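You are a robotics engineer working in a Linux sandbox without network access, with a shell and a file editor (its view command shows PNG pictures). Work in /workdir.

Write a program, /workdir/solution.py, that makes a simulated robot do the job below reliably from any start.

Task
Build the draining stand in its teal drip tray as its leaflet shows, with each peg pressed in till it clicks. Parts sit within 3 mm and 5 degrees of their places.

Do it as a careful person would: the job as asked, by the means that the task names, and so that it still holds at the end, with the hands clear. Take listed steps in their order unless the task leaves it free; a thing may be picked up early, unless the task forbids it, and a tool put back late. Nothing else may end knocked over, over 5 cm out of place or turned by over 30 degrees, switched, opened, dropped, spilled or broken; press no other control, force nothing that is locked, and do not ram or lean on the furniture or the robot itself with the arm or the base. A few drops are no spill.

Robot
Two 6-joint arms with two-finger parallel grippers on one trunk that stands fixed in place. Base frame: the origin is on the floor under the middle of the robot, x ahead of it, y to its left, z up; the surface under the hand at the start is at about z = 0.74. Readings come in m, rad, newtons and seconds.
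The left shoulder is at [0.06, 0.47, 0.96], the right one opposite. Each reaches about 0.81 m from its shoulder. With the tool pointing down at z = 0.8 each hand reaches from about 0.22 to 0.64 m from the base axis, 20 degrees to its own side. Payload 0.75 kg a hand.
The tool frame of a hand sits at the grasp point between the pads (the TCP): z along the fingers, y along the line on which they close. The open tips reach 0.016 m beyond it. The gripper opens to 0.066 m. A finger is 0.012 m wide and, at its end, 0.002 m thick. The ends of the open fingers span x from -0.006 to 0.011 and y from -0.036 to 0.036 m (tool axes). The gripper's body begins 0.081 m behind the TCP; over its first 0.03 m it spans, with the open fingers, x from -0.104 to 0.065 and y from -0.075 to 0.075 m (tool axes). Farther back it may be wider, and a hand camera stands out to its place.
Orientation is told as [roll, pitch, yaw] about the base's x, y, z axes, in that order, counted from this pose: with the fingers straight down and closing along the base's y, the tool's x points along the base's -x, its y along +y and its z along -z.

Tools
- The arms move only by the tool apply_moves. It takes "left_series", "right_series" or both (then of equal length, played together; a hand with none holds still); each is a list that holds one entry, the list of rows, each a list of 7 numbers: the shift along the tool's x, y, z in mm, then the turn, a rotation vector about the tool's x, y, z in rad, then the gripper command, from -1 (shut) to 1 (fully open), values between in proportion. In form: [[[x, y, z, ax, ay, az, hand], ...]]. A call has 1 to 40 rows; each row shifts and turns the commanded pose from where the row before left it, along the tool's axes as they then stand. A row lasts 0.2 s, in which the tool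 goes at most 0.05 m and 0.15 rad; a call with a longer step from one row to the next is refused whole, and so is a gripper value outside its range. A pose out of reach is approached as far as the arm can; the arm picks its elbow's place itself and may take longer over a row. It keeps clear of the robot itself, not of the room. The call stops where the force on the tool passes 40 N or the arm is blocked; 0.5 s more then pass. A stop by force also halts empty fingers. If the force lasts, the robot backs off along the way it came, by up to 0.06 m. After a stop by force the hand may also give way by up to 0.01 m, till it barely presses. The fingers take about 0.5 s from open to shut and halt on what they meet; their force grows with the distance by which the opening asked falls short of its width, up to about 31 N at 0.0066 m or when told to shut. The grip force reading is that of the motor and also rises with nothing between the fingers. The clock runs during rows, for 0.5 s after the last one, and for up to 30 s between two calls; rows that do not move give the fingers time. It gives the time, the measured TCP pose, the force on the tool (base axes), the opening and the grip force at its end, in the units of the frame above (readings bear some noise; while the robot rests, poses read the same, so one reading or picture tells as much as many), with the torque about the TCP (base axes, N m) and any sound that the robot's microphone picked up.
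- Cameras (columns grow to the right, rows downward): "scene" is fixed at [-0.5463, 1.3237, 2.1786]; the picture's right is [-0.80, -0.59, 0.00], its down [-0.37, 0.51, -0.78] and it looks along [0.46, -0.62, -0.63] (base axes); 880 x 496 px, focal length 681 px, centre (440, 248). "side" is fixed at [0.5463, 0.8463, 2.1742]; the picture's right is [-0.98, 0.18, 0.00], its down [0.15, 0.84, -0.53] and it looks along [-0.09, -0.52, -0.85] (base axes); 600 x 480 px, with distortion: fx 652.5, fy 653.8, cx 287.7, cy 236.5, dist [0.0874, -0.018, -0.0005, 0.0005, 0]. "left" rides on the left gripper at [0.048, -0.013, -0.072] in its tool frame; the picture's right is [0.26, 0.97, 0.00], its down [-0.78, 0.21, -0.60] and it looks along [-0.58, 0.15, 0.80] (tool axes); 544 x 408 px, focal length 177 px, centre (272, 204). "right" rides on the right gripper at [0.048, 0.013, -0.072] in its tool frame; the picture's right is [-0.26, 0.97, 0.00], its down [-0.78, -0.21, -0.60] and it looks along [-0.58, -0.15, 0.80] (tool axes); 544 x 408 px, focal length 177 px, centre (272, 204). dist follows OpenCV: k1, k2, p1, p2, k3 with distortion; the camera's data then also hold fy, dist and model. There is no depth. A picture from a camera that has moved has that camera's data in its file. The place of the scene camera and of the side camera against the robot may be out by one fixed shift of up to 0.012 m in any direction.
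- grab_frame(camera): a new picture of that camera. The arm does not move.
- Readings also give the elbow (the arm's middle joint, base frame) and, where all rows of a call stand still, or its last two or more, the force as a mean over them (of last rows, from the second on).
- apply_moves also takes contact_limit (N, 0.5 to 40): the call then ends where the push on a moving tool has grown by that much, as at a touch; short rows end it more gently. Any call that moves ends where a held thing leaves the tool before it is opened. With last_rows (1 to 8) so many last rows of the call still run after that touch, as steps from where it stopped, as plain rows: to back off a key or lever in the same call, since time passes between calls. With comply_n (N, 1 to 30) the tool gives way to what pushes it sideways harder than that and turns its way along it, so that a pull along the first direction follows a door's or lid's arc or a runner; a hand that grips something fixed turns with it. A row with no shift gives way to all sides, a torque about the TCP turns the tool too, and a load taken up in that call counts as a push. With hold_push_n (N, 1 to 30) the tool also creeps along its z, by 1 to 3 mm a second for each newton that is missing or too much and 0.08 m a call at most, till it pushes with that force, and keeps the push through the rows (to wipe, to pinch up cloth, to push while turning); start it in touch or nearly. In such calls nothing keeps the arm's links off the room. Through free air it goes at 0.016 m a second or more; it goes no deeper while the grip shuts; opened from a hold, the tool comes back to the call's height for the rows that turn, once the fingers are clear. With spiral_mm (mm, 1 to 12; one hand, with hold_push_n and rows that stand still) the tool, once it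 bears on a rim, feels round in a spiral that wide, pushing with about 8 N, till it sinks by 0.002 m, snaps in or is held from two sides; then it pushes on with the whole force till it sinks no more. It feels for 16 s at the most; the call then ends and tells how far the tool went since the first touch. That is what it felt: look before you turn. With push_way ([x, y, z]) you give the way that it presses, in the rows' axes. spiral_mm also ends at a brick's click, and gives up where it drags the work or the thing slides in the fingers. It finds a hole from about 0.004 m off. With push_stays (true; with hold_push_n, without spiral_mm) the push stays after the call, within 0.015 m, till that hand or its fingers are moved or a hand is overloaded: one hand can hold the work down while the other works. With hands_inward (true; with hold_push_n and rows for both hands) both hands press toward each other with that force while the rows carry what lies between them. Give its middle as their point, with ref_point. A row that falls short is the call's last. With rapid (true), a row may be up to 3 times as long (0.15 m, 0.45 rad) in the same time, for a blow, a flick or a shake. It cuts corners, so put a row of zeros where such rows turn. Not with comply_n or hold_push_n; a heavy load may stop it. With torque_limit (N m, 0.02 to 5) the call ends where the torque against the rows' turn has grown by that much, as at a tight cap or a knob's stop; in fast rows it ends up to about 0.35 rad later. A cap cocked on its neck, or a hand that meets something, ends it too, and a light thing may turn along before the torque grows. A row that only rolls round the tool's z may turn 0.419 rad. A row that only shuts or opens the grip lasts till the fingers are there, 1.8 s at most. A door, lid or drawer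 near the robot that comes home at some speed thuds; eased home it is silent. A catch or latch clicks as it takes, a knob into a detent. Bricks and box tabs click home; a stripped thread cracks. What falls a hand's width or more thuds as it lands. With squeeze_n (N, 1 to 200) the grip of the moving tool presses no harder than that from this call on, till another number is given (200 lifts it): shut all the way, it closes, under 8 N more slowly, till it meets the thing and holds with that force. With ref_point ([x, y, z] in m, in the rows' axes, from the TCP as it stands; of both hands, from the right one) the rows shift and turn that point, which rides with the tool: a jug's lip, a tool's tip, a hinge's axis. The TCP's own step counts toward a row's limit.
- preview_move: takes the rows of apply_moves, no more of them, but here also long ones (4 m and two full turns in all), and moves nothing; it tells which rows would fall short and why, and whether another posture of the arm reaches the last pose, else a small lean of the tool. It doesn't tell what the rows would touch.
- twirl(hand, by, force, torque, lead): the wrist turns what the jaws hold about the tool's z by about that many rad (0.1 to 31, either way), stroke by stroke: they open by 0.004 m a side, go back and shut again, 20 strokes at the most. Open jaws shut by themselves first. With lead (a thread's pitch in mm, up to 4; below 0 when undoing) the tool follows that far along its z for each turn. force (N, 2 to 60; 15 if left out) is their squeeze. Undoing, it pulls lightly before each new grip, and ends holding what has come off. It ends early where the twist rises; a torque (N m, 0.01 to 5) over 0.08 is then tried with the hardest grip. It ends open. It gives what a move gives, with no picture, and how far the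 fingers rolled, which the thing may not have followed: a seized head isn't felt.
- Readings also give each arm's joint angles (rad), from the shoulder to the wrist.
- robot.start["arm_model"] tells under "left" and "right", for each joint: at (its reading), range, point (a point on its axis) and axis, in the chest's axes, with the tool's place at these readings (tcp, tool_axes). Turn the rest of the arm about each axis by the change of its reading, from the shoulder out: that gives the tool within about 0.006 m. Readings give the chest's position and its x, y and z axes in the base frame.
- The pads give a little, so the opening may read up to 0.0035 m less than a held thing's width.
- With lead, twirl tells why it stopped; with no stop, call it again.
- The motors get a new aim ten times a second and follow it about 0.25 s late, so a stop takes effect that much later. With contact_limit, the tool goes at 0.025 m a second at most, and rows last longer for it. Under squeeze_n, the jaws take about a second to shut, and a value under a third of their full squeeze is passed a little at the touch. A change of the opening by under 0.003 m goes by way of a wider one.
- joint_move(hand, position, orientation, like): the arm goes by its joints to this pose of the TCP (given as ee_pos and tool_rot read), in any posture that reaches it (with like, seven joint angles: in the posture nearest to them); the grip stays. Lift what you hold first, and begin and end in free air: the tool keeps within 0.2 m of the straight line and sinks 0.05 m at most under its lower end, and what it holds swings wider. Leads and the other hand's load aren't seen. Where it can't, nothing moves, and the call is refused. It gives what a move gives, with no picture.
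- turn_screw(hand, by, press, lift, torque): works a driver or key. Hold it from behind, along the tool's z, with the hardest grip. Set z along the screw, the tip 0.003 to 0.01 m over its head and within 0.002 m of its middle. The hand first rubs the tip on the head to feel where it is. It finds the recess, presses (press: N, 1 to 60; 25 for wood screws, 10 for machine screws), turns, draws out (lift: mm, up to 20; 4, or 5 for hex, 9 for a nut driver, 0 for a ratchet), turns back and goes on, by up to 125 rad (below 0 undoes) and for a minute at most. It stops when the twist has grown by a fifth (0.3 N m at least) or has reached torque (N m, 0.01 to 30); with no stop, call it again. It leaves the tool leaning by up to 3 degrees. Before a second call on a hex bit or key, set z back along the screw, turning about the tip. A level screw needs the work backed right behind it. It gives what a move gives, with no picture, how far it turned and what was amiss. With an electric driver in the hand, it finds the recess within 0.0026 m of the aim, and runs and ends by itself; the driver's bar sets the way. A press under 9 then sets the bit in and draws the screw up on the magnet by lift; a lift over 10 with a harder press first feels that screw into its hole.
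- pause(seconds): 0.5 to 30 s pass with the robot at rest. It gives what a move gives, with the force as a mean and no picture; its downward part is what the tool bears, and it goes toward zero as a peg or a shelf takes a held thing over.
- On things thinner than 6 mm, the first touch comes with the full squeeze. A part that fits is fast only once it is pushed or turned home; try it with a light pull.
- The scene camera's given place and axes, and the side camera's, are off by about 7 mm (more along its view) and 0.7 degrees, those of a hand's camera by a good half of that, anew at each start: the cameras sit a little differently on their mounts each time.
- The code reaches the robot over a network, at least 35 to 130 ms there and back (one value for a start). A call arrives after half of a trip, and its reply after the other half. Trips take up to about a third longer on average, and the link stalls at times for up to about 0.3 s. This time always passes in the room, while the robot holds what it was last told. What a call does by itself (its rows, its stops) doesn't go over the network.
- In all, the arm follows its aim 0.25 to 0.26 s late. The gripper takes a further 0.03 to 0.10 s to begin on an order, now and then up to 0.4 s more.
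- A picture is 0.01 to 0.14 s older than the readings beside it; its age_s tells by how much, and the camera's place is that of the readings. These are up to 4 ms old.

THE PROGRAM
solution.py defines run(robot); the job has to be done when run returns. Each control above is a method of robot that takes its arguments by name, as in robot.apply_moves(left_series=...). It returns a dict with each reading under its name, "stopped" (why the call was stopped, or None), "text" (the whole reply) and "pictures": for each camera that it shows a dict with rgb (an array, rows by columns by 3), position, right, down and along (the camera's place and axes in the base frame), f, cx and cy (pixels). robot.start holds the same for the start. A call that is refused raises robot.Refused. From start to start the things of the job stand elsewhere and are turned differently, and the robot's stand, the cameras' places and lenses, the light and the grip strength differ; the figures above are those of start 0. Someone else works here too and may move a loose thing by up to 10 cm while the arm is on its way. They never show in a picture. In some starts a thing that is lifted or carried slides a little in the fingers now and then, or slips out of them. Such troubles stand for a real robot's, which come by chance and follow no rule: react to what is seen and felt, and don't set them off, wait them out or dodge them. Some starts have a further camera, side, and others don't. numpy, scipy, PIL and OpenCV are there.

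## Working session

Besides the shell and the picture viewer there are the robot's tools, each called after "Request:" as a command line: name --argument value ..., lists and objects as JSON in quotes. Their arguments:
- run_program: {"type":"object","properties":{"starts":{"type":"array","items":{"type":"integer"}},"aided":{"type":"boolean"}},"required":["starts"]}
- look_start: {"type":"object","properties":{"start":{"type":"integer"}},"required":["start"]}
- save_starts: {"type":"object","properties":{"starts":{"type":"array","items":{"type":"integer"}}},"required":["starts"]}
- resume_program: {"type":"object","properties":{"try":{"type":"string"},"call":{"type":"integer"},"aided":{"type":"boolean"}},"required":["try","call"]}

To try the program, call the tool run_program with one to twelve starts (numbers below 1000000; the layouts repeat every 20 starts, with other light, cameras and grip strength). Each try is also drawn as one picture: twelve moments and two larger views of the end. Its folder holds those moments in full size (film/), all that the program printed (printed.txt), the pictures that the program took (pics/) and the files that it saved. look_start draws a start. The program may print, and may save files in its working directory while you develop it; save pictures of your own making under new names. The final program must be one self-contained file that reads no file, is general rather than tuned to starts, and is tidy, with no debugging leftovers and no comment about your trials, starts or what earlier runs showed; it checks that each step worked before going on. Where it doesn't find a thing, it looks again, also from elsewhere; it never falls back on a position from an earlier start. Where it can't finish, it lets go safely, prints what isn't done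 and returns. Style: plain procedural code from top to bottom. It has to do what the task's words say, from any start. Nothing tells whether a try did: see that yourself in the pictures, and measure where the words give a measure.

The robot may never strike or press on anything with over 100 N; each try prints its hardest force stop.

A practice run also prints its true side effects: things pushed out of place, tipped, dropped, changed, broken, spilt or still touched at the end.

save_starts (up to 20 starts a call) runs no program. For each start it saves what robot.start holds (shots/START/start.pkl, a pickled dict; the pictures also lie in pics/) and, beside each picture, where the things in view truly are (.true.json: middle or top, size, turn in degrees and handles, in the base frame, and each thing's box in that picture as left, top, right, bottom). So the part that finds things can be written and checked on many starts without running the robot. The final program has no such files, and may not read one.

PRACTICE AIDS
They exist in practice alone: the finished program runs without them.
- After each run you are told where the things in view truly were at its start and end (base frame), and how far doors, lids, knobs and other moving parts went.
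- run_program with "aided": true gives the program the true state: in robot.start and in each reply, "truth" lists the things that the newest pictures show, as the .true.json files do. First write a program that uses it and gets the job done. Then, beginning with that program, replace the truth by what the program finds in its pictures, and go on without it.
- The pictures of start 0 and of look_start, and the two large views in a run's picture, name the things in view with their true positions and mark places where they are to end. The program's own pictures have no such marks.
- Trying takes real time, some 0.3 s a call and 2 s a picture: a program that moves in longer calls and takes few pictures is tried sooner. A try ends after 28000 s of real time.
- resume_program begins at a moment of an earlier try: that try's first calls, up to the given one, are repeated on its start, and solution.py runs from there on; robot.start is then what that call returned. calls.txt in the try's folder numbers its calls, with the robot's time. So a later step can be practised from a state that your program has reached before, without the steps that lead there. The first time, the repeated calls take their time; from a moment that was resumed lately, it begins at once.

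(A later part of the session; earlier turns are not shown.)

```bash
cd /workdir && cat src/p1_geometry.py src/p2_motion.py
```

```text
"""Builds the draining stand in its drip tray: bearers, plate rails, cup rail, long pegs, short pegs.

Both arms first measure their own errors on the tray's outline. Every part is then found by fitting
its edges in the hand cameras' pictures, looked at again before it is gripped and before it is set
down, and checked in its place afterwards. Lengths are in metres, poses are 4 x 4 matrices.
"""
from itertools import permutations

import cv2
import numpy as np
from scipy.spatial import cKDTree
from scipy.spatial.transform import Rotation

HANDS = ('left', 'right')
TABLE = 0.74
MAT = 0.008
WIDTH = 0.020
NOTCH = 0.021
TRAY_SIZE = np.array([0.290, 0.210, 0.014])
TRAY_CORNER = 0.012
TRAY_WALL = np.array([(-0.0003, 0.0135), (0.0, 0.0122), (-0.0022, 0.004)])
TRAY_FLOOR = 0.0045
FENCE_TOP = 0.0124
POCKET_HALF = np.array([0.0132, 0.0932, 0])
POCKETS = (-0.105, 0.105)
LANES = (-0.062, 0.0, 0.062)
HOLE_RADIUS = 0.0045
BARS = {
    'bearer': dict(length=0.180, height=0.028, notches=LANES, depth=0.008, notched=1, holes=()),
    'plate rail': dict(length=0.266, height=0.026, notches=POCKETS, depth=0.007, notched=-1,
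                       holes=(-0.066, -0.022, 0.022, 0.066)),
    'cup rail': dict(length=0.266, height=0.026, notches=POCKETS, depth=0.007, notched=-1,
                     holes=(-0.050, 0.050)),
}
PEGS = {'long peg': 0.137, 'short peg': 0.087}
PEG_RADIUS = 0.0065
ROUNDING = 0.002
TENON = 0.012
TENON_RADIUS = 0.004
PEG_FOOT = TABLE + 0.010
DOWN = np.diag([-1.0, 1.0, -1.0])
UP = np.array([0.0, 0.0, 1.0])

ARMS = {}
WORLD = {}


# ---------------------------------------------------------------- poses (single or stacked)

def pose(position=(0, 0, 0), turn=np.eye(3)):
    T = np.zeros(np.broadcast_shapes(np.shape(position)[:-1], turn.shape[:-2]) + (4, 4))
    T[..., :3, :3], T[..., :3, 3], T[..., 3, 3] = turn, position, 1
    return T


def spin(axis, angles):
    """Rotations about the x, y or z axis (0, 1 or 2)."""
    i, j = (axis + 1) % 3, (axis + 2) % 3
    R = np.zeros(np.shape(angles) + (3, 3))
    R[..., axis, axis], R[..., i, i], R[..., j, j] = 1, np.cos(angles), np.cos(angles)
    R[..., j, i], R[..., i, j] = np.sin(angles), -np.sin(angles)
    return R


def rotation(vector):
    return Rotation.from_rotvec(vector).as_matrix()


def rotation_vector(R):
    return Rotation.from_matrix(R).as_rotvec()


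def inverse(T):
    back = np.swapaxes(T[..., :3, :3], -1, -2)
    return pose(-(back @ T[..., :3, 3:])[..., 0], back)


def difference(A, B):
    """Shift and turn that lead from A to B, in A's axes."""
    D = inverse(A) @ B
    return np.concatenate([D[..., :3, 3], rotation_vector(D[..., :3, :3])], -1)


def moved(T, step):
    step = np.array(step, float)
    return T @ pose(step[..., :3], rotation(step[..., 3:]))


def shifted(T, shift):
    return pose(shift) @ T


def carry(T, points):
    offset = T[..., :3, 3] if T.ndim == 2 else T[..., None, :3, 3]
    return np.asarray(points) @ np.swapaxes(T[..., :3, :3], -1, -2) + offset


def size(v):
    return np.linalg.norm(v, axis=-1)


def unit(v):
    return v / np.maximum(size(v), 1e-12)[..., None]


def heading(T):
    return np.arctan2(T[1, 0], T[0, 0])


def flat_pose(x, y, z, yaw):
    return pose((x, y, z), spin(2, yaw))


# ---------------------------------------------------------------- arms

JOINT_AXES = (2, 1, 1, 0, 1, 0)
TOOL_IN_WRIST = spin(1, np.pi / 2)
EASY_RANGE = np.array([(-1.5, 1.5), (-2.6, -0.2), (0.36, 2.5), (-2.2, 2.2), (0.3, 1.85), (-2.95, 2.95)])
NO_ERRORS = np.zeros(17)
DEAD_BAND = (0.005, 0.0016, 0.0075, 0.003, 0.004, 0.006)
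STIFFNESS = np.array([43, 265, 227, 10.4, 37, 10.4])


def new_arm(start, hand):
    """An arm's record. Its angles count from the arm stretched out ahead. 'errors' holds what the
    readings miss: the base's shift and turn, five joint offsets and the camera's shift and turn."""
    model, picture = start['arm_model'][hand], start['pictures'][hand]
    live = size(np.array(model['axis'])) > 0.5
    points = np.array(model['point'])[live]
    upper, fore, palm = size(np.diff([points[1], points[2], points[4], model['tcp']], axis=0))
    arm = dict(hand=hand, shoulder=points[1] + start['chest position'], lengths=(0, upper, fore, 0, 0, palm),
               errors=NO_ERRORS, grip=1.0, load=None, live=live, lens=lens_of(picture),
               mount=inverse(read_pose(start, hand)) @ camera_pose(picture),
               band=np.array(DEAD_BAND), doubt=np.tile(np.diag([0.005, 0.002]) ** 2, (6, 1, 1)))
    q = joints_for(arm, pose(np.add(model['tcp'], start['chest position']), np.array(model['tool_axes']).T))
    arm['signs'] = np.sign((np.array(model['axis'])[live] * chain(arm, q)[1]).sum(1))
    arm['zeros'] = q - arm['signs'] * np.array(model['at'])[live]
    take_reading(arm, start)
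    arm['aim'] = arm['q'] + lag(arm, arm['q'])[0]
    return arm


def read_pose(reply, hand):
    return pose(reply[hand + '_ee_pos'], Rotation.from_euler('xyz', reply[hand + '_tool_rot']).as_matrix() @ DOWN)


def camera_pose(picture):
    axes = np.array([picture[key] for key in ('right', 'down', 'along')]).T
    return pose(picture['position'], rotation(rotation_vector(axes)))


def lens_of(picture):
    return dict(shape=picture['rgb'].shape[:2], f=picture['f'], centre=np.array([picture['cx'], picture['cy']]) - 0.5)


def take_reading(arm, reply):
    """The joints' angles from the tool's pose, steadied by the coarser angles that are read directly."""
    hand = arm['hand']
    q = joints_for(arm, read_pose(reply, hand), NO_ERRORS)
    counted = arm['signs'] * np.array(reply[hand + '_joint angles'])[arm['live']] + arm['zeros']
    weighted = jacobian(arm, q) * np.repeat([12.0, 2.0], 3)[:, None]
    q = q + np.linalg.solve(weighted.T @ weighted + np.eye(6), np.clip(counted - q, -0.01, 0.01))
    arm.update(q=q, opening=reply[hand + '_grip_width'], force=np.array(reply[hand + '_force']))


def chain(arm, q, errors=None):
    """The tool's pose at joint readings q, with each joint's axis and a point on it."""
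    errors = arm['errors'] if errors is None else errors
    q = q + np.r_[0, errors[6:11]]
    R = np.broadcast_to(rotation(errors[3:6]), q.shape[:-1] + (3, 3))
    point = np.broadcast_to(arm['shoulder'] + errors[:3], q.shape[:-1] + (3,))
    axes, points = [], []
    for i, axis in enumerate(JOINT_AXES):
        axes.append(R[..., axis])
        points.append(point)
        R = R @ spin(axis, q[..., i])
        point = point + arm['lengths'][i] * R[..., 0]
    return pose(point, R @ TOOL_IN_WRIST), np.stack(axes, -2), np.stack(points, -2)


def tool_pose(arm, q=None, errors=None):
    return chain(arm, arm['q'] if q is None else q, errors)[0]


def jacobian(arm, q, point=(0, 0, 0)):
    """How each joint shifts a point of the tool and turns the tool, in the base's axes."""
    tool, axes, pivots = chain(arm, q)
    return np.c_[np.cross(axes, carry(tool, point) - pivots), axes].T


def eye_in_tool(arm, errors=None):
    return moved(arm['mount'], (arm['errors'] if errors is None else errors)[11:])


def joints_for(arm, goal, errors=None):
    """The joint readings, elbow up and wrist bent, that put the tool at the goal if it is in reach."""
    errors = arm['errors'] if errors is None else errors
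    _, upper, fore, _, _, palm = arm['lengths']
    goal = inverse(pose(arm['shoulder'] + errors[:3], rotation(errors[3:6]))) @ goal
    x, y, z = np.moveaxis(goal[..., :3, 3] - palm * goal[..., :3, 2], -1, 0)
    waist = np.arctan2(y, x)
    elbow = np.arccos(np.clip((x * x + y * y + z * z - upper ** 2 - fore ** 2) / (2 * upper * fore), -1, 1))
    shoulder = -np.arctan2(z, np.hypot(x, y)) - np.arctan2(fore * np.sin(elbow), upper + fore * np.cos(elbow))
    W = spin(1, -shoulder - elbow) @ spin(2, -waist) @ goal[..., :3, :3] @ TOOL_IN_WRIST.T
    wrist = (np.arctan2(W[..., 1, 0], -W[..., 2, 0]), np.arccos(np.clip(W[..., 0, 0], -1, 1)),
             np.arctan2(W[..., 0, 1], W[..., 0, 2]))
    return np.stack([waist, shoulder, elbow, *wrist], -1) - np.r_[0, errors[6:11]]


def room(q):
    """How far the joints are from the ends of their easy range; below zero outside it."""
    return np.minimum(q - EASY_RANGE[:, 0], EASY_RANGE[:, 1] - q).min(-1)


# ---------------------------------------------------------------- keeping clear

def finger_points():
    """Points on the surface of the finger at +y, with its inner face at y = 0."""
    points = []
    for z, near, far, thick in FINGER_CUTS:
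        across = np.linspace(near, far, 2 + int((far - near) / 0.011))
        points += [(x, thick, z) for x in across] + [(x, y, z) for x in (near, far) for y in (0, thick / 2)]
    return np.c_[points, np.zeros(len(points))]


FINGER_CUTS = np.array([(16, -4, 9, 3), (8, -6, 11, 5), (0, -8, 12, 10), (-10, -11, 14.5, 14.5),
                        (-20, -16, 16, 20), (-30, -19, 19, 23), (-40, -23, 23, 26.5), (-50, -26, 28, 27),
                        (-60, -22, 22, 30), (-70, -21, 21, 30)]) / 1000
FINGER = finger_points()
FINGER_BALLS = np.array([(2.5, 2, 10, 9), (1, 6, -5, 14), (0, 11, -25, 21), (0, 14, -50, 28)]) / 1000
PALM = np.array([(x, y, -85, 20) for x in (-22, 9) for y in range(-63, 64, 21)]
                + [(47, y, -82, 21) for y in (-13, 13)]
                + [(x, y, -107, 25) for x in (-50, -72, -94) for y in (-14, 14)]
                + [(0, 0, z, 45) for z in (-125, -160, -200)]) / 1000
WIDEST = 0.066
AMPLE = 0.04


def hand_balls(opening, finger=FINGER):
    """The hand as balls (x, y, z, radius) in its own axes."""
    finger = finger + (0, opening / 2, 0, 0)
    return np.vstack([finger, finger * (1, -1, 1, 1), PALM])


def load_balls(kind, hold):
    """A held part as balls along its length."""
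    low, high = SHAPES[kind]['bounds']
    axis = np.eye(3)[np.argmax(high - low)]
    radius = PEG_RADIUS if kind in PEGS else 0.016
    line = (low + high) / 2 + np.linspace(-1, 1, 17)[:, None] * axis * ((high - low).max() / 2 - radius / 2)
    return np.c_[carry(hold, line), np.full(len(line), radius)]


def arm_balls(arm, q, balls):
    """Centres and radii of the given balls of the hand and of balls along the arm."""
    tool, _, pivots = chain(arm, q)
    share = np.linspace(0.2, 1, 5)[:, None]
    links = [pivots[..., i:i + 1, :] * (1 - share) + pivots[..., i + 1:i + 2, :] * share for i in (1, 2)]
    return np.concatenate([carry(tool, balls[:, :3]), *links], -2), np.r_[balls[:, 3], np.full(10, 0.05)]


def ball_gaps(centres, radii, other_centres, other_radii):
    squares = ((centres ** 2).sum(-1)[..., :, None] + (other_centres ** 2).sum(-1)[..., None, :]
               - 2 * centres @ np.swapaxes(other_centres, -1, -2))
    return (np.sqrt(np.maximum(squares, 0)) - radii[:, None] - other_radii).min((-1, -2))


def box_gaps(thing, points):
    points, gaps = carry(inverse(thing['pose']), points), np.inf
    for low, high in SHAPES[thing['kind']]['solids']:
        beyond = np.abs(points - (low + high) / 2) - (high - low) / 2
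        gaps = np.minimum(gaps, size(np.maximum(beyond, 0)) + np.minimum(beyond.max(-1), 0))
    return gaps


def corners(thing):
    low, high = SHAPES[thing['kind']]['bounds']
    return carry(thing['pose'], np.where(np.indices((2, 2, 2)).reshape(3, -1).T, high, low))


def room_gaps(tools, balls, things):
    """For each pose of the tool, the least distance of its balls from the table and the things."""
    centres, radii = carry(tools, balls[:, :3]), balls[:, 3]
    low, high = (centres - radii[:, None]).min(1), (centres + radii[:, None]).max(1)
    gaps = np.minimum((centres[..., 2] - radii - MAT * (radii > 0.018)).min(1) - TABLE, AMPLE)
    for thing in things:
        box = corners(thing)
        near = ((low < box.max(0) + AMPLE) & (high > box.min(0) - AMPLE)).all(1)
        if near.any():
            gaps[near] = np.minimum(gaps[near], (box_gaps(thing, centres[near]) - radii).min(1))
    return gaps


def partner(arm):
    return ARMS[HANDS[1 - HANDS.index(arm['hand'])]]


def things_but(*excepted):
    return [thing for thing in WORLD['things'] if not any(thing is other for other in excepted)]


def clearance(arm, q):
    """For each posture, the least distance of the arm and its load from all else."""
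    load = [load_balls(arm['load']['kind'], arm['hold'])] if arm['load'] else []
    gaps = room_gaps(tool_pose(arm, q), np.vstack([hand_balls(arm['opening']), *load]), things_but(arm['load']))
    other = partner(arm)
    own = arm_balls(arm, q, np.vstack([hand_balls(arm['opening'], FINGER_BALLS), *load]))
    between = ball_gaps(*own, *arm_balls(other, other['q'], hand_balls(other['opening'], FINGER_BALLS)))
    behind_elbow = 0.11 + (arm['lengths'][1] * np.cos(q[:, 1]) + 0.06 * np.sin(q[:, 1])) * np.abs(np.sin(q[:, 0]))
    return np.min([gaps, between, behind_elbow], 0)


def joint_line(start, goal):
    return np.linspace(start, goal, 2 + int(np.abs(goal - start).max() / 0.025))


def find_route(arm, goal):
    """The shortest of many routes by the joints that keeps clear, as its corners; or None."""
    start, chance = arm['q'], WORLD['chance']
    ends = np.array([start, goal])
    end_gaps, end_places = clearance(arm, ends), tool_pose(arm, ends)[:, :3, 3]
    if end_gaps[1] < -0.004:
        return None
    raised = [ends - (0, rise, -rise * bend, 0, 0, 0) for rise in (0.1, 0.2, 0.35, 0.5) for bend in (0.0, 0.7)]
    routes = [[]] + [[via[0]] for via in raised] + [[via[1]] for via in raised] + raised
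    for count in (1, 2):
        shares = np.sort(chance.uniform(0, 1, (120, count, 1)), axis=1)
        routes += list(start + shares * (goal - start) + chance.normal(
            (0, -0.3, 0.2, 0, 0, 0), (0.2, 0.2, 0.3, 0.3, 0.3, 0.5), (120, count, 6)))
    routes = [np.array([start, *vias, goal]) for vias in routes if all(room(via) > -0.02 for via in vias)]
    for route in sorted(routes, key=lambda r: size(np.diff(r, axis=0) * (1, 1, 0.7, 0.3, 0.3, 0.2)).sum()):
        path = np.vstack([joint_line(a, b) for a, b in zip(route, route[1:])])
        away = size(tool_pose(arm, path)[:, None, :3, 3] - end_places)
        needed = np.minimum((end_gaps - 0.004 + 0.15 * away).min(1), 0.028)
        if all((clearance(arm, path[part]) > needed[part]).all() for part in (slice(2, None, 5), slice(None))):
            return route
    return None


# ---------------------------------------------------------------- moving

class Trouble(Exception):
    """A step did not work and has to be begun anew."""


RISE = 0.05
STRIDE = 0.003
SCATTER = np.array([0.0012, 0.0025, 0.005, 0.003, 0.004, 0.003])


def lag(arm, q):
    """The joints' sag under the arm's weight, and the half width of their friction's dead band."""
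    _, upper, fore, _, _, palm = arm['lengths']
    tool = tool_pose(arm, q)
    upper, fore = upper * np.cos(q[..., 1]), fore * np.cos(q[..., 1] + q[..., 2])
    palm = palm * (tool[..., 0, 2] * np.cos(q[..., 0]) + tool[..., 1, 2] * np.sin(q[..., 0]))
    sag, band = np.zeros(q.shape), np.zeros(q.shape) + arm['band']
    sag[..., 1], sag[..., 2] = -0.055 * upper - 0.028 * fore - 0.020 * palm, -0.035 * fore
    band[..., 1] += 0.03 * (upper + 0.6 * fore + 0.3 * palm)
    return sag, band


def listen(reply):
    WORLD['click'] |= any(sound in reply.get('heard', '') for sound in ('snap', 'click'))
    return reply


def send(arm, steps):
    """Plays steps of the tool (shifts and turns) and takes the readings."""
    rows = np.c_[steps * (1000, 1000, 1000, 1, 1, 1), np.full(len(steps), arm['grip'])]
    reply = listen(WORLD['robot'].apply_moves(**{arm['hand'] + '_series': [rows.tolist()]}))
    for each in ARMS.values():
        take_reading(each, reply)
        if each['load']:
            each['load']['pose'] = tool_pose(each) @ each['hold']
    hindrance = reply['stopped'] or next((key for key in reply if 'out of reach' in key), None)
    if hindrance:
        arm['aim'] = arm['q'].copy()
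        arm['doubt'][:, 0, 0] += 0.008 ** 2
        raise Trouble('the %s arm was stopped: %s' % (arm['hand'], hindrance))


def lose(part):
    WORLD['things'] = things_but(part)
    WORLD['lost'].append(part)
    part.pop('slot', None)
    part.pop('sunk', None)


def feel_loads():
    for arm in ARMS.values():
        if arm['load'] and arm['opening'] < arm['width'] - 0.007:
            part, arm['load'] = arm['load'], None
            lose(part)
            raise Trouble('the %s has slipped out of the fingers' % part['kind'])


def play(arm, aims):
    """Sends the motors through a series of aims, one to a row."""
    poses = tool_pose(arm, np.vstack([arm['aim'], aims]), NO_ERRORS)
    steps = difference(poses[:-1], poses[1:])
    parts = np.ceil(np.maximum(size(steps[:, :3]) / 0.049, size(steps[:, 3:]) / 0.149) + 1e-9).astype(int)
    steps = np.repeat(steps / parts[:, None], parts, axis=0)
    for first in range(0, len(steps), 40):
        send(arm, steps[first:first + 40])
    arm['aim'] = aims[-1].copy()
    feel_loads()


def follow(arm, path, pace):
    """Leads the arm along a path of postures with its aim ahead by the dead band, and ends with the aim in the
    band's middle, where the joints do not creep. pace is the longest step. Tells which way each joint went last."""
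    steps = difference(tool_pose(arm, path[:-1]), tool_pose(arm, path[1:]))
    gone = np.r_[0, np.cumsum(np.maximum(size(steps[:, :3]), 0.3 * size(steps[:, 3:])) + 1e-9)]
    count = 2 + int(np.ceil(gone[-1] / pace))
    ease = np.cumsum(np.minimum(np.minimum(np.arange(count) + 1, count - np.arange(count)), 3))
    shares = np.r_[0, ease / ease[-1], 1, 1, 1]
    stations = np.array([np.interp(shares * gone[-1], gone, joint) for joint in path.T]).T
    ways, turned_at = [np.zeros(6)], path[0]
    for i, station in enumerate(stations[:-1]):
        ahead = stations[min(i + 2, count)] - turned_at
        ways.append(np.where(np.abs(ahead) > SCATTER / 2, np.sign(ahead), ways[-1]))
        turned_at = np.where((station - turned_at) * ways[-1] > 0, station, turned_at)
    sag, band = lag(arm, stations)
    play(arm, stations + sag + band * (ways[1:] + ways[:1]))
    return ways[-1]


def move(arm, path, pace):
    """Follows a path through free air, and learns each joint's sag and dead band from how far it missed."""
    ways = follow(arm, path, pace)
    far = np.abs(path - path[0]).max()
    for joint in np.flatnonzero(ways):
        doubt = arm['doubt'][joint] + np.diag([0.0004 + min(0.01 * far, 0.004), min(0.002 * far, 0.0005)]) ** 2
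        effect = np.array([1, ways[joint]])
        gain = doubt @ effect / (effect @ doubt @ effect + SCATTER[joint] ** 2)
        sag, band = gain * (path[-1, joint] - arm['q'][joint])
        arm['aim'][joint] -= sag
        arm['band'][joint] += band
        arm['doubt'][joint] = doubt - np.outer(gain, effect @ doubt)


def travel(arm, goal):
    route = find_route(arm, goal)
    if route is None:
        raise Trouble('the %s arm has no clear route' % arm['hand'])
    for corner in route[1:]:
        move(arm, joint_line(arm['q'], corner), 0.03 if arm['load'] else 0.04)


def straight(arm, goal):
    """The postures on the tool's straight way to the goal."""
    start = tool_pose(arm)
    way = difference(start, goal)
    path = joints_for(arm, moved(start, np.linspace(0, 1, 2 + int(size(way) / 0.012))[:, None] * way))
    if room(path).min() < min(-0.1, room(path[0]) - 0.02) or np.abs(np.diff(path, axis=0)).max() > 0.3:
        raise Trouble('the way is beyond the %s arm' % arm['hand'])
    return path


def glide(arm, goal, pace=0.008):
    move(arm, straight(arm, goal), pace)


def set_grip(arm, opening):
    arm['grip'] = float(np.clip(2 * opening / WIDEST - 1, -1, 1))
    send(arm, np.zeros((4, 6)))


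def bearing(arm):
    """The upward force on the tool, without the share that comes with the elbow's friction."""
    return arm['force'][2] - 0.15 * arm['force'][:2] @ (np.cos(arm['q'][0]), np.sin(arm['q'][0]))


def steering(J):
    """The wrist's steps that shift a point along x and y and turn it about the upright."""
    return np.vstack([np.zeros((3, 3)), np.linalg.inv(J[(0, 1, 5), 3:])])


def lower(arm, goal, point, swing):
    """Lowers a point of the tool toward its goal till it bears on something, and tells how high it then stands.
    The wrist steers and wiggles it: by swing[0] and swing[1] along the goal's x and y, by swing[2] about the upright."""
    rows = np.arange(1, 15 if any(swing) else 7)[:, None]
    fade = np.minimum(np.minimum(rows, len(rows) - rows) / 2, 1)
    aim, shortfall = None, -0.001
    for _ in range(30):
        now, J = tool_pose(arm) @ point, jacobian(arm, arm['q'], point[:3, 3])
        way = np.kron(np.eye(2), now[:3, :3]) @ difference(now, goal)
        if shortfall > 0.004 and bearing(arm) > 2 or shortfall > 0.008 or way[2] > 0.004:
            break
        wrist, down, band = steering(J), np.linalg.solve(J, (0, 0, -STRIDE, 0, 0, 0)), lag(arm, arm['q'])[1]
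        if aim is None:
            aim = arm['aim'] + band * np.clip(down / 0.002, -1, 1) * (np.arange(6) < 3)
        step = down + 0.6 * wrist @ np.clip(way[[0, 1, 5]], (-0.003, -0.003, -0.02), (0.003, 0.003, 0.02))
        phases = 2 * np.pi * (rows / (7.0, 5.3, 9.1) + WORLD['chance'].uniform(size=3))
        swings = np.sin(phases) * fade * swing @ (wrist @ spin(2, heading(goal))).T
        lead = band * np.clip(np.gradient(swings, axis=0) / 0.003, -1, 1) * (rows < len(rows))
        play(arm, aim + step * np.minimum(rows / (len(rows) - 2), 1) + swings + lead)
        aim = arm['aim']
        shortfall = max(0, 0.8 * shortfall + STRIDE - (now - tool_pose(arm) @ point)[2, 3])
    return -way[2]


def press(arm, point, spot, forces):
    """Pushes a point of the tool down harder and harder till a click is heard, while the wrist steers it over a spot.
    Tells how high above the spot it has ended."""
    posture, start, steered = arm['q'].copy(), carry(tool_pose(arm), point), np.zeros(6)
    J = jacobian(arm, posture, point)
    sag, band = lag(arm, posture)
    per_newton = -J[2] / STIFFNESS * (1, 1, 1, 0.5, 0.5, 0.5)
    for force in forces:
        now = carry(tool_pose(arm), point)
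        note('  press', force, (now - spot) * 1000, 'F', bearing(arm), WORLD['click'])
        if WORLD['click'] or size((now - spot)[:2]) > 0.012 or (now - spot)[2] < -0.005:
            break
        steered += 0.6 * steering(J)[:, :2] @ np.clip((spot - now)[:2], -0.003, 0.003)
        sunk = np.linalg.solve(J, (0, 0, (now - start)[2], 0, 0, 0))
        aim = posture + sunk + sag + band * (np.arange(6) == 1) + force * per_newton + steered
        play(arm, np.vstack([(arm['aim'] + aim) / 2, np.tile(aim, (3, 1))]))
    height = (carry(tool_pose(arm), point) - spot)[2]
    ease_off(arm)
    return height


def ease_off(arm):
    play(arm, np.tile(arm['q'] + lag(arm, arm['q'])[0], (3, 1)))


def back_off(arm):
    """Takes the hand out of close quarters by the clearest of a few straight ways."""
    tool, ways = tool_pose(arm), []
    inward = unit((arm['shoulder'] - tool[:3, 3]) * (1, 1, 0))
    for way in (UP, -tool[:3, 2], unit(UP - tool[:3, 2]), unit(2 * UP + inward), inward):
        path = joints_for(arm, shifted(tool, np.linspace(0, RISE, 11)[:, None] * way))
        if room(path).min() > min(-0.1, room(path[0]) - 0.02) and np.abs(np.diff(path, axis=0)).max() < 0.3:
            gaps = clearance(arm, path)
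            ways.append((gaps.mean() + 4 * gaps[1:].min() + 0.004 * (way is UP), path))
    if ways and clearance(arm, arm['q'][None])[0] < 0.015:
        move(arm, max(ways, key=lambda way: way[0])[1], 0.008)
```

```bash
cd /workdir && cat src/p3_vision.py src/p4_finding.py
```

```text
# ---------------------------------------------------------------- shapes

def segment(a, b, spacing=0.005):
    """Points along an edge, each with the edge's direction."""
    a, b = np.array(a, float), np.array(b, float)
    count = max(2, int(size(b - a) / spacing))
    along = (np.arange(count) + 1.0) / (count + 1.0)
    return np.c_[a + along[:, None] * (b - a), np.tile(unit(b - a), (count, 1))]


def arc(centre, radius, angles):
    c, s, zero = np.cos(angles), np.sin(angles), np.zeros(len(angles))
    return np.c_[centre + radius * np.c_[c, s, zero], -s, c, zero]


def bar_shape(length, height, notches, depth, notched, holes):
    """Edges and solid boxes of a bar: x along it, z up, origin in its middle."""
    top, floor, side = notched * height / 2, notched * (height / 2 - depth), WIDTH / 2
    cuts = [-length / 2] + [n + s * NOTCH / 2 for n in notches for s in (-1, 1)] + [length / 2]
    profile, boxes = [(-length / 2, -top)], [((-length / 2, -side, -top), (length / 2, side, floor))]
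    for i, (a, b) in enumerate(zip(cuts, cuts[1:])):
        profile += [(a, floor if i % 2 else top), (b, floor if i % 2 else top)]
        if i % 2 == 0:
            boxes.append(((a, -side, -top), (b, side, top)))
    profile.append((length / 2, -top))
    edges = []
    for (x0, z0), (x1, z1) in zip(profile, profile[1:] + profile[:1]):
        edges += [segment((x0, y, z0), (x1, y, z1)) for y in (-side, side)]
        edges.append(segment((x0, -side, z0), (x0, side, z0), 0.003))
    rims = [arc((x, 0, height / 2), HOLE_RADIUS, np.arange(12) * np.pi / 6) for x in holes]
    return dict(edges=np.vstack(edges), rims=np.vstack(rims) if rims else np.zeros((0, 6)),
                boxes=np.sort(np.array(boxes), axis=1))


def tray_shape():
    """The tray's outline, counter-clockwise, with the origin in the middle of its underside."""
    x, y = TRAY_SIZE[:2] / 2
    r = TRAY_CORNER
    edges = [segment((x, r - y, 0), (x, y - r, 0)), segment((x - r, y, 0), (r - x, y, 0)),
             segment((-x, y - r, 0), (-x, r - y, 0)), segment((r - x, -y, 0), (x - r, -y, 0))]
    boxes = [((-x, -y, 0), (x, y, TRAY_FLOOR))]
    for side in (-1, 1):
        boxes += [((side * x, -y, 0), (side * (x - 0.005), y, TRAY_SIZE[2])),
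                  ((-x, side * y, 0), (x, side * (y - 0.005), TRAY_SIZE[2]))]
        boxes += [((pocket + side * 0.011, -0.09, 0), (pocket + side * 0.014, 0.09, FENCE_TOP)) for pocket in POCKETS]
    boxes = np.sort(np.array(boxes), axis=1)
    return dict(edges=np.vstack(edges), boxes=boxes, solids=boxes)


def peg_shape(length):
    """A peg stands along z with the origin at its tip."""
    r = PEG_RADIUS * 0.9
    return dict(boxes=np.array([((-r, -r, TENON), (r, r, length)), ((-r / 2, -r / 2, 0), (r / 2, r / 2, TENON))]))


def with_bounds(shape):
    low, high = shape['boxes'][:, 0].min(0), shape['boxes'][:, 1].max(0)
    return {'solids': [(low, high)], **shape, 'bounds': (low, high), 'radius': size(high - low) / 2}


SHAPES = {kind: with_bounds(shape) for kind, shape in {
    'tray': tray_shape(),
    'leaflet': dict(boxes=np.array([((0, -0.215, -0.02), (0.15, 0.215, 0.305))])),
    'holder': dict(boxes=np.array([((-0.122, -0.048, 0), (0.122, 0.048, 0.028))])),
    'platform': dict(boxes=np.array([((-0.3, -0.6, 0), (0.17, 0.6, 0.095))])),
    'unseen back': dict(boxes=np.array([((0, -0.25, 0), (0.2, 0.3, 0.28))])),
    'unseen side': dict(boxes=np.array([((0.25, -0.5, 0), (0.7, -0.2, 0.15))])),
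    **{kind: bar_shape(**sizes) for kind, sizes in BARS.items()},
    **{kind: peg_shape(length) for kind, length in PEGS.items()}}.items()}
PLAIN, TEAL_EDGE, DARK_TO_LIGHT, PEG_END = range(4)


def hidden(thing, eye, points, shrink=0.0):
    """Which points the thing's boxes hide from the eye."""
    back = inverse(thing['pose'])
    start = carry(back, eye)
    rays = (carry(back, points) - start)[:, None]
    rays = np.where(np.abs(rays) < 1e-9, 1e-9, rays)
    boxes = SHAPES[thing['kind']]['boxes']
    a, b = (boxes[:, 0] + shrink - start) / rays, (boxes[:, 1] - shrink - start) / rays
    enter, leave = np.minimum(a, b).max(2), np.maximum(a, b).min(2)
    return ((enter < leave) & (enter < 1) & (leave > 0)).any(1)


def middle(thing):
    return carry(thing['pose'], np.mean(SHAPES[thing['kind']]['bounds'], 0))


def in_between(other, eye, thing):
    """Whether the other thing may hide some of the thing from the eye."""
    rays = [middle(each) - eye for each in (other, thing)]
    spans = [SHAPES[each['kind']]['radius'] / size(ray) for each, ray in zip((other, thing), rays)]
    return max(spans) > 0.7 or size(unit(rays[0]) - unit(rays[1])) < 1.2 * sum(spans)


def flanks(radius, low, high, eye, spacing):
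    grazed = np.arctan2(eye[1], eye[0]) + np.arccos(min(radius / size(eye[:2]), 1)) * np.array([1, -1])
    return np.vstack([segment((x, y, low), (x, y, high), spacing) for x, y in arc((0, 0, 0), radius, grazed)[:, :2]])


def round_end(radius, level, way, eye):
    """The outline of a rod's rounded end, which lies at this level and points up (way 1) or down (way -1)."""
    angles = np.arange(-7.5, 8) * np.pi / 8
    edge = arc((0, 0, level - way * ROUNDING), radius - ROUNDING, np.arctan2(eye[1], eye[0]) + angles)
    outward, toward = np.cross(edge[:, 3:], UP), unit(eye - edge[:, :3]) * (1, 1, way)
    slant = np.arctan(-(outward * toward).sum(1) / toward[:, 2])
    shown = np.where(slant > 0, np.abs(np.cos(angles)) + np.abs(toward[:, 2]) > 0.7, toward[:, 2] > 0.6)
    slant = np.where(slant > 0, slant, np.pi / 4)[:, None]
    edge[:, :3] += ROUNDING * (np.cos(slant) * outward + np.sin(slant) * way * UP)
    return edge[shown]


def clear_of(radius, low, high, edges, eye):
    """The edges that the eye sees neither behind nor before a rod between two levels."""
    rays = edges[:, :3] - eye
    shares = (np.linspace(low, high, 7)[:, None] - eye[2]) / rays[:, 2]
    return edges[size(eye[:2] + shares[..., None] * rays[:, :2]).min(0) > radius + 0.0005]


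def peg_outline(length, eye):
    """The silhouette of a peg as seen from the eye, given in the peg's axes, and its edges' sorts."""
    shaft = np.vstack([flanks(PEG_RADIUS, TENON, length - ROUNDING, eye, 0.005), round_end(PEG_RADIUS, length, 1, eye)])
    tenon = np.vstack([flanks(TENON_RADIUS, 0, TENON, eye, 0.004), round_end(TENON_RADIUS, 0, -1, eye)])
    end = np.vstack([clear_of(PEG_RADIUS, TENON + 0.001, 2 * TENON, tenon, eye),
                     clear_of(TENON_RADIUS, 0.001, TENON, round_end(PEG_RADIUS, TENON, -1, eye), eye)])
    return np.vstack([shaft, end]), np.repeat([PLAIN, PEG_END], [len(shaft), len(end)])


def tray_outline(eye):
    """The tray's silhouette and the upper edges of those sides of the fences that face a near eye."""
    rim = SHAPES['tray']['edges'].copy()
    outward = np.cross(rim[:, 3:], UP)
    distance = ((rim[:, :3] - eye) * outward).sum(1)
    wall = TRAY_WALL[((distance[:, None] + TRAY_WALL[:, 0]) / (eye[2] - TRAY_WALL[:, 1])).argmax(1)]
    rim[:, :3] += outward * wall[:, :1] + UP * wall[:, 1:]
    fences = [np.zeros((0, 6))]
    for pocket in POCKETS:
        for step in np.array([(1, 0, 0), (-1, 0, 0), (0, 1, 0), (0, -1, 0)]):
            ridge = (pocket, 0, FENCE_TOP) + step * POCKET_HALF
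            aside = (eye - ridge) @ step
            facing = step * (1 if aside > 0.15 * eye[2] else -1)
            along = np.cross(facing, UP) * (POCKET_HALF - 0.004)
            fences.append(segment(ridge + 0.0011 * facing - along, ridge + 0.0011 * facing + along))
    fences = np.vstack(fences)
    fences = fences[size(fences[:, :3] - eye) < 0.3]
    return np.vstack([rim, fences]), np.r_[np.full(len(rim), TEAL_EDGE), np.full(len(fences), DARK_TO_LIGHT)]


def outline(thing, eye):
    """The thing's edges as seen from the eye: points with directions in its own axes, and their sorts."""
    kind, shape = thing['kind'], SHAPES[thing['kind']]
    local = carry(inverse(thing['pose']), eye)
    if kind == 'tray':
        return tray_outline(local)
    if kind in PEGS:
        edges, sorts = peg_outline(PEGS[kind], local)
        shown = edges[:, 2] > (0.02 if thing.get('sunk') else -1)
        return edges[shown], sorts[shown]
    edges = np.vstack([shape['edges'], shape['rims']])
    sorts = np.r_[np.full(len(shape['edges']), PLAIN), np.full(len(shape['rims']), DARK_TO_LIGHT)]
    shown = ~hidden(thing, eye, carry(thing['pose'], edges[:, :3]), shrink=0.00005)
    return edges[shown], sorts[shown]


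# ---------------------------------------------------------------- pictures

def finger_mask(arm, margin):
    """Where the hand's own fingers may be in its camera's picture, with a margin of some pixels."""
    mask = np.zeros(arm['lens']['shape'], np.uint8)
    opening = arm['width'] if arm['load'] else arm['opening']
    for finger in np.split(hand_balls(opening)[:2 * len(FINGER), :3], 2):
        pixels = project(dict(arm['lens'], pose=eye_in_tool(arm)), finger)
        hull = cv2.convexHull(pixels[pixels[:, 0] > -5e3].astype(np.int32))
        cv2.polylines(cv2.fillConvexPoly(mask, hull, 1), [hull], True, 1, 2 * margin)
    mask[-24:] = 1
    return mask > 0


def make_view(picture, arm=None):
    """A picture made ready for measuring, with a mask of what the dark robot leaves free."""
    image = cv2.GaussianBlur(picture['rgb'].astype(np.float32), (0, 0), 0.7)
    image /= np.percentile(image.max(2), 85)
    red, green, blue = np.moveaxis(cv2.GaussianBlur(image, (0, 0), 1.0), 2, 0)
    bright = np.maximum(np.maximum(red, green), blue)
    view = dict(lens_of(picture), image=image, pose=camera_pose(picture))
    dark = bright < 0.16
    if arm is not None:
        grey = np.minimum(np.minimum(red, green), blue) > 0.75 * bright
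        dark |= finger_mask(arm, 12) & grey & (blue < 1.1 * red) & (bright < 0.4)
        dark |= finger_mask(arm, 2) & (blue > 0.62 * red) & (bright < np.where(grey & (blue < 1.15 * red), 0.6, 0.25))
    dark = cv2.morphologyEx(dark.astype(np.uint8), cv2.MORPH_OPEN, np.ones((5, 5), np.uint8))
    _, patches, stats, _ = cv2.connectedComponentsWithStats(dark)
    robot = (dark > 0) & (stats[:, cv2.CC_STAT_AREA] > 600)[patches]
    free = cv2.distanceTransform(np.pad(~robot, 1).astype(np.uint8), cv2.DIST_L2, 3)[1:-1, 1:-1]
    teal = ((np.minimum(green, 1.15 * blue) - red) / (green + red + 0.05) > 0.22).astype(np.float32)
    view.update(free=free, teal=teal)
    if arm is not None:
        view['arm'] = arm
        view['q'] = joints_for(arm, view['pose'] @ inverse(arm['mount']), NO_ERRORS)
        place_view(view)
    return view


def place_view(view):
    view['pose'] = tool_pose(view['arm'], view['q']) @ eye_in_tool(view['arm'])


def project(view, points):
    """Pixels of points; those behind the camera land outside the picture."""
    local = carry(inverse(view['pose']), points)
    depth = local[..., 2:]
    return np.where(depth > 0.01, local[..., :2] / np.maximum(depth, 0.01) * view['f'] + view['centre'], -1e4)


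def sample(image, pixels):
    grid = np.ascontiguousarray(pixels, np.float32)
    grid = grid.reshape(len(grid), -1, 2)
    values = cv2.remap(image, grid, None, cv2.INTER_LINEAR, borderMode=cv2.BORDER_CONSTANT)
    return values.reshape(pixels.shape[:-1] + image.shape[2:])


# ---------------------------------------------------------------- fitting edges

def edge_pixels(thing, view, edges):
    """Where edge points lie in the picture, and the edges' normals there."""
    pixels = project(view, carry(thing['pose'], edges[:, :3]))
    along = unit(project(view, carry(thing['pose'], edges[:, :3] + 1e-4 * edges[:, 3:])) - pixels)
    return pixels, along[:, ::-1] * (-1, 1)


def edge_marks(thing, view, others):
    """The edge points that this view should show clearly, and their sorts."""
    eye = view['pose'][:3, 3]
    edges, sorts = outline(thing, eye)
    points = carry(thing['pose'], edges[:, :3])
    pixels, normals = edge_pixels(thing, view, edges)
    keep = (sample(view['free'], pixels) > 4) & (size(points - eye) < 0.6)
    for other in others:
        if keep.any() and in_between(other, eye, thing):
            keep[keep] = ~hidden(other, eye, points[keep], shrink=-0.001)
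    edges, sorts, pixels, normals = (a[keep] for a in (edges, sorts, pixels, normals))
    i, j = cKDTree(pixels).query_pairs(5.5, output_type='ndarray').T
    crowded = ((np.abs(((pixels[i] - pixels[j]) * normals[i]).sum(1)) < 2.5)
               & (size(np.cross(edges[i, :3] - edges[j, :3], edges[i, 3:])) > 0.003)
               & (np.abs((normals[i] * normals[j]).sum(1)) > 0.8))
    keep = ~np.isin(np.arange(len(edges)), np.r_[i[crowded], j[crowded]]) | (sorts != PLAIN)
    return edges[keep], sorts[keep]


def find_edges(view, sorts, pixels, normals, reach):
    """For each mark, how far along its normal the picture's edge lies, and how sharp that edge is."""
    step = 0.5 if reach < 10 else 1.0
    offsets = np.arange(-reach - 2 * step, reach + 2.5 * step, step)
    line = pixels[:, None] + offsets[:, None] * normals[:, None]
    aside = 1.3 * normals[:, None, ::-1] * (-1, 1) * (sorts != DARK_TO_LIGHT)[:, None, None]
    colours = sum(sample(view['image'], line + k * aside) for k in (-1, 0, 1)) / 3
    slope = (colours[:, 2:] - colours[:, :-2]) / (2 * step)
    sharp = np.linalg.norm(slope, axis=2) / np.sqrt(3)
    sharp[sorts == TEAL_EDGE] = (slope @ (1, -0.5, -0.5))[sorts == TEAL_EDGE]
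    sharp[sorts == DARK_TO_LIGHT] = slope.mean(2)[sorts == DARK_TO_LIGHT]
    before, middle, after = sharp[:, :-2], sharp[:, 1:-1], sharp[:, 2:]
    offsets = offsets[2:-2]
    peaks = (middle >= before) & (middle > after) & (sample(view['free'], line[:, 2:-2]) > 3)
    rim = sorts == TEAL_EDGE
    if rim.any():
        inside = sample(view['teal'], line[rim, 2:-2] - 2.5 * normals[rim, None])
        beyond = sample(view['image'], line[rim, 2:-2] + 2.5 * normals[rim, None])
        peaks[rim] &= (inside > 0.5) & (beyond[..., 0] > 0.35) & (beyond[..., 0] > 1.1 * beyond[..., 1])
    end = sorts == PEG_END
    if end.any():
        peaks[end] &= sample(view['image'], line[end, 2:-2] - 1.5 * normals[end, None])[..., 0] > 0.25
    merit = np.where(peaks, np.sqrt(np.maximum(middle, 0)), 0) * np.exp(-0.5 * (offsets / reach) ** 2)
    best = np.arange(len(pixels)), merit.argmax(1)
    bend = np.minimum(before[best] + after[best] - 2 * middle[best], -1e-9)
    found = offsets[best[1]] + step * np.clip(0.5 * (before[best] - after[best]) / bend, -1, 1)
    return found, np.where(peaks[best], middle[best], 0)


def spread_about(frame, spread):
    """A spread of shifts and turns about a frame in a thing, as a matrix in the thing's own axes."""
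    matrix = np.kron(np.eye(2), frame[:3, :3])
    matrix[:3, 3:] = np.cross(frame[:3, 3], frame[:3, :3].T).T
    return matrix * spread


def measure_edges(thing, view, others, reach, frame):
    """For each mark: how a step of the frame moves it across its edge, how far off it is, and its weight."""
    edges, sorts = edge_marks(thing, view, others)
    if len(edges) == 0:
        return np.zeros((0, 8))
    pixels, normals = edge_pixels(thing, view, edges)
    found, sharp = find_edges(view, sorts, pixels, normals, reach)
    points, relative = carry(inverse(frame) @ thing['pose'], edges[:, :3]), inverse(view['pose']) @ frame
    local = carry(relative, points)
    pull = np.c_[normals, -(normals * local[:, :2]).sum(1) / local[:, 2]] * view['f'] / local[:, 2:] @ relative[:3, :3]
    weights = np.clip((sharp - np.where(sorts == TEAL_EDGE, 0.02, 0.006)) / 0.025, 0, 1)
    weights *= (sorts != DARK_TO_LIGHT) | (reach < 8)
    return np.c_[pull, np.cross(points, pull), found, weights]


def fit(thing, views, spread, reaches=(5, 3, 2, 2), others=(), riders=()):
    """Moves a copy of the thing, and of the riders with it, till the edges meet the pictures'. spread is how far
    it may be off. The copy also tells the share of edges met, their number and the pose's information."""
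    prior, group = thing['pose'], [thing, *riders]
    others = [other for other in others if not any(other is member for member in group)]
    spread = np.diag(spread) if np.ndim(spread) == 1 else spread
    stiffness = np.linalg.inv(spread @ spread.T)
    thing = dict(thing, met=0.0, marks=0, information=np.zeros((6, 6)))
    for reach in reaches:
        copies = [dict(member, pose=thing['pose'] @ inverse(prior) @ member['pose']) for member in group]
        marks = [measure_edges(copy, view, others + copies[:i] + copies[i + 1:], reach, thing['pose'])
                 for view in views for i, copy in enumerate(copies)]
        marks = np.vstack([np.zeros((0, 8)), *marks])
        if len(marks) == 0:
            return dict(thing, met=0.0, marks=0)
        rows, misses, weights = marks[:, :6], marks[:, 6], marks[:, 7]
        scale = 4.0 * min(1.0, 40 * np.sqrt(len(views)) / max(weights.sum(), 1.0))
        drift, step = difference(prior, thing['pose']), np.zeros(6)
        for width in np.geomspace(reach, max(0.5, reach / 6), 5):
            trust = scale * weights / (1 + ((misses - rows @ step) / width) ** 2) ** 2
            information = rows.T @ (rows * trust[:, None])
            step = np.linalg.solve(information + stiffness, rows.T @ (trust * misses) - stiffness @ drift)
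        left = misses - rows @ step
        thing.update(pose=moved(thing['pose'], step), information=information, marks=len(left),
                     met=float(np.mean((np.abs(left) < 0.9) * np.minimum(2 * weights, 1))))
    return thing

# ---------------------------------------------------------------- the tray and the arms' errors

def plan_pixels(view, corner, size, cell, height):
    """Pixels of the cells of a level grid; its rows run along y and its columns along x."""
    x, y = np.meshgrid(corner[0] + cell * np.arange(size[0]), corner[1] + cell * np.arange(size[1]))
    return project(view, np.dstack([x, y, np.full(x.shape, height)]))


def spot_tray(views):
    """The tray, roughly, as the rectangle that best covers what is teal on the table; or None."""
    corner, size, cell = np.array([0.05, -0.55]), (200, 275), 0.004
    votes = np.zeros(size[::-1], np.float32)
    for view in views:
        pixels = plan_pixels(view, corner, size, cell, TABLE + 0.009)
        red, green, _ = np.moveaxis(sample(view['image'], pixels), 2, 0)
        bare = (red > 0.3) & (red > 0.75 * green)
        votes += (sample(view['teal'], pixels) - 0.7 * bare) * (sample(view['free'], pixels) > 2)
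    x, y = np.meshgrid(*[cell * np.arange(-46, 47)] * 2)
    best = (0.0, None)
    for yaw in np.radians(np.arange(-90, 90, 2)):
        u, v = x * np.cos(yaw) + y * np.sin(yaw), y * np.cos(yaw) - x * np.sin(yaw)
        cover = (np.abs(u) < TRAY_SIZE[0] / 2) & (np.abs(v) < TRAY_SIZE[1] / 2)
        score = cv2.filter2D(votes, -1, (cover / cover.sum()).astype(np.float32), borderType=cv2.BORDER_CONSTANT)
        _, top, _, at = cv2.minMaxLoc(score)
        if top > best[0]:
            best = (top, flat_pose(*(corner + cell * np.array(at)), TABLE, yaw))
    return dict(kind='tray', pose=best[1]) if best[0] > 0.1 else None


def sight_tray(view, guess):
    """The tray's pose before one camera, whatever the arm's errors, with a matrix that whitens its error."""
    loose = (0.04, 0.04, 0.02, 0.08, 0.08, 0.15)
    reaches = (25, 16, 10, 6, 3, 2, 2)
    found = fit(guess, [view], loose, reaches)
    if found['met'] < 0.6:
        spotted = spot_tray([view])
        if spotted is not None:
            found = max(found, fit(spotted, [view], loose, reaches), key=lambda tray: tray['met'])
    if found['met'] < 0.4 or found['marks'] < 50:
        return None
    if found['pose'][:2, 0] @ guess['pose'][:2, 0] < 0:
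        half_turn = np.diag([-1.0, -1, 1, -1, -1, 1])
        found.update(pose=found['pose'] @ pose(turn=spin(2, np.pi)),
                     information=half_turn @ found['information'] @ half_turn)
    spread = np.linalg.inv(found['information'] + np.diag(np.array(loose) ** -2.0))
    spread += np.diag(np.array([0.0004] * 3 + [0.0012] * 3) ** 2)
    return dict(view=view, relative=inverse(view['pose']) @ found['pose'], pose=found['pose'],
                whiten=np.linalg.inv(np.linalg.cholesky(spread)))


ERROR_SPREAD = np.array([0.003] * 3 + [0.01, 0.01, 0.03] + [0.02, 0.02, 0.07, 0.05, 0.07]
                        + [0.006] * 3 + [0.005] * 3)


def error_effect(arm, q, errors, point):
    """The camera's pose, and how each of the arm's errors shifts and turns what it sees at a point."""
    tool, axes, pivots = chain(arm, q, errors)
    eye = tool @ eye_in_tool(arm, errors)
    turns = np.vstack([np.zeros((3, 3)), np.eye(3), axes[1:], np.zeros((3, 3)), eye[:3, :3].T])
    pivots = np.vstack([np.tile(arm['shoulder'], (6, 1)), pivots[1:], np.tile(eye[:3, 3], (6, 1))])
    shifts = np.cross(turns, point - pivots)
    shifts[:3], shifts[11:14] = np.eye(3), eye[:3, :3].T
    return eye, np.c_[shifts, turns].T


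def solve_errors(sightings, moved_at):
    """Both arms' errors from their sightings of the tray, which may have been moved before one of them."""
    errors = np.zeros((2, 17))
    trays = np.array([(*s['pose'][:2, 3], heading(s['pose'])) for s in (sightings[0], sightings[-1])])
    stiffness = np.r_[np.tile(ERROR_SPREAD, 2), np.full(6, 10.0)] ** -2.0
    for width in (100, 30, 10, 5, 3, 3, 3):
        normal, pull, misses = np.diag(stiffness), -stiffness * np.r_[errors.ravel(), np.zeros(6)], []
        for i, sighting in enumerate(sightings):
            view, side, spell = sighting['view'], HANDS.index(sighting['view']['arm']['hand']), int(i >= moved_at)
            tray = flat_pose(*trays[spell, :2], TABLE, trays[spell, 2])
            eye, effect = error_effect(view['arm'], view['q'], errors[side], tray[:3, 3])
            rows = np.zeros((6, 40))
            rows[:, 17 * side:17 * side + 17] = effect
            rows[:, 34 + 3 * spell:37 + 3 * spell] = -np.eye(6)[:, (0, 1, 5)]
            rows = sighting['whiten'] @ np.kron(np.eye(2), tray[:3, :3].T) @ rows
            miss = sighting['whiten'] @ difference(eye @ sighting['relative'], tray)
            misses.append(np.linalg.norm(miss))
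            weight = 1 / (1 + (misses[-1] / width) ** 2)
            normal, pull = normal + weight * rows.T @ rows, pull + weight * rows.T @ miss
        step = np.linalg.solve(normal, pull)
        errors, trays = errors + step[:34].reshape(2, 17), trays + step[34:].reshape(2, 3)
    misses = np.array(misses)
    return dict(errors=errors, tray=flat_pose(*trays[1, :2], TABLE, trays[1, 2]), misses=misses, moved_at=moved_at,
                cost=9 * np.log1p((misses / 3) ** 2).sum() + ((errors / ERROR_SPREAD) ** 2).sum())
```

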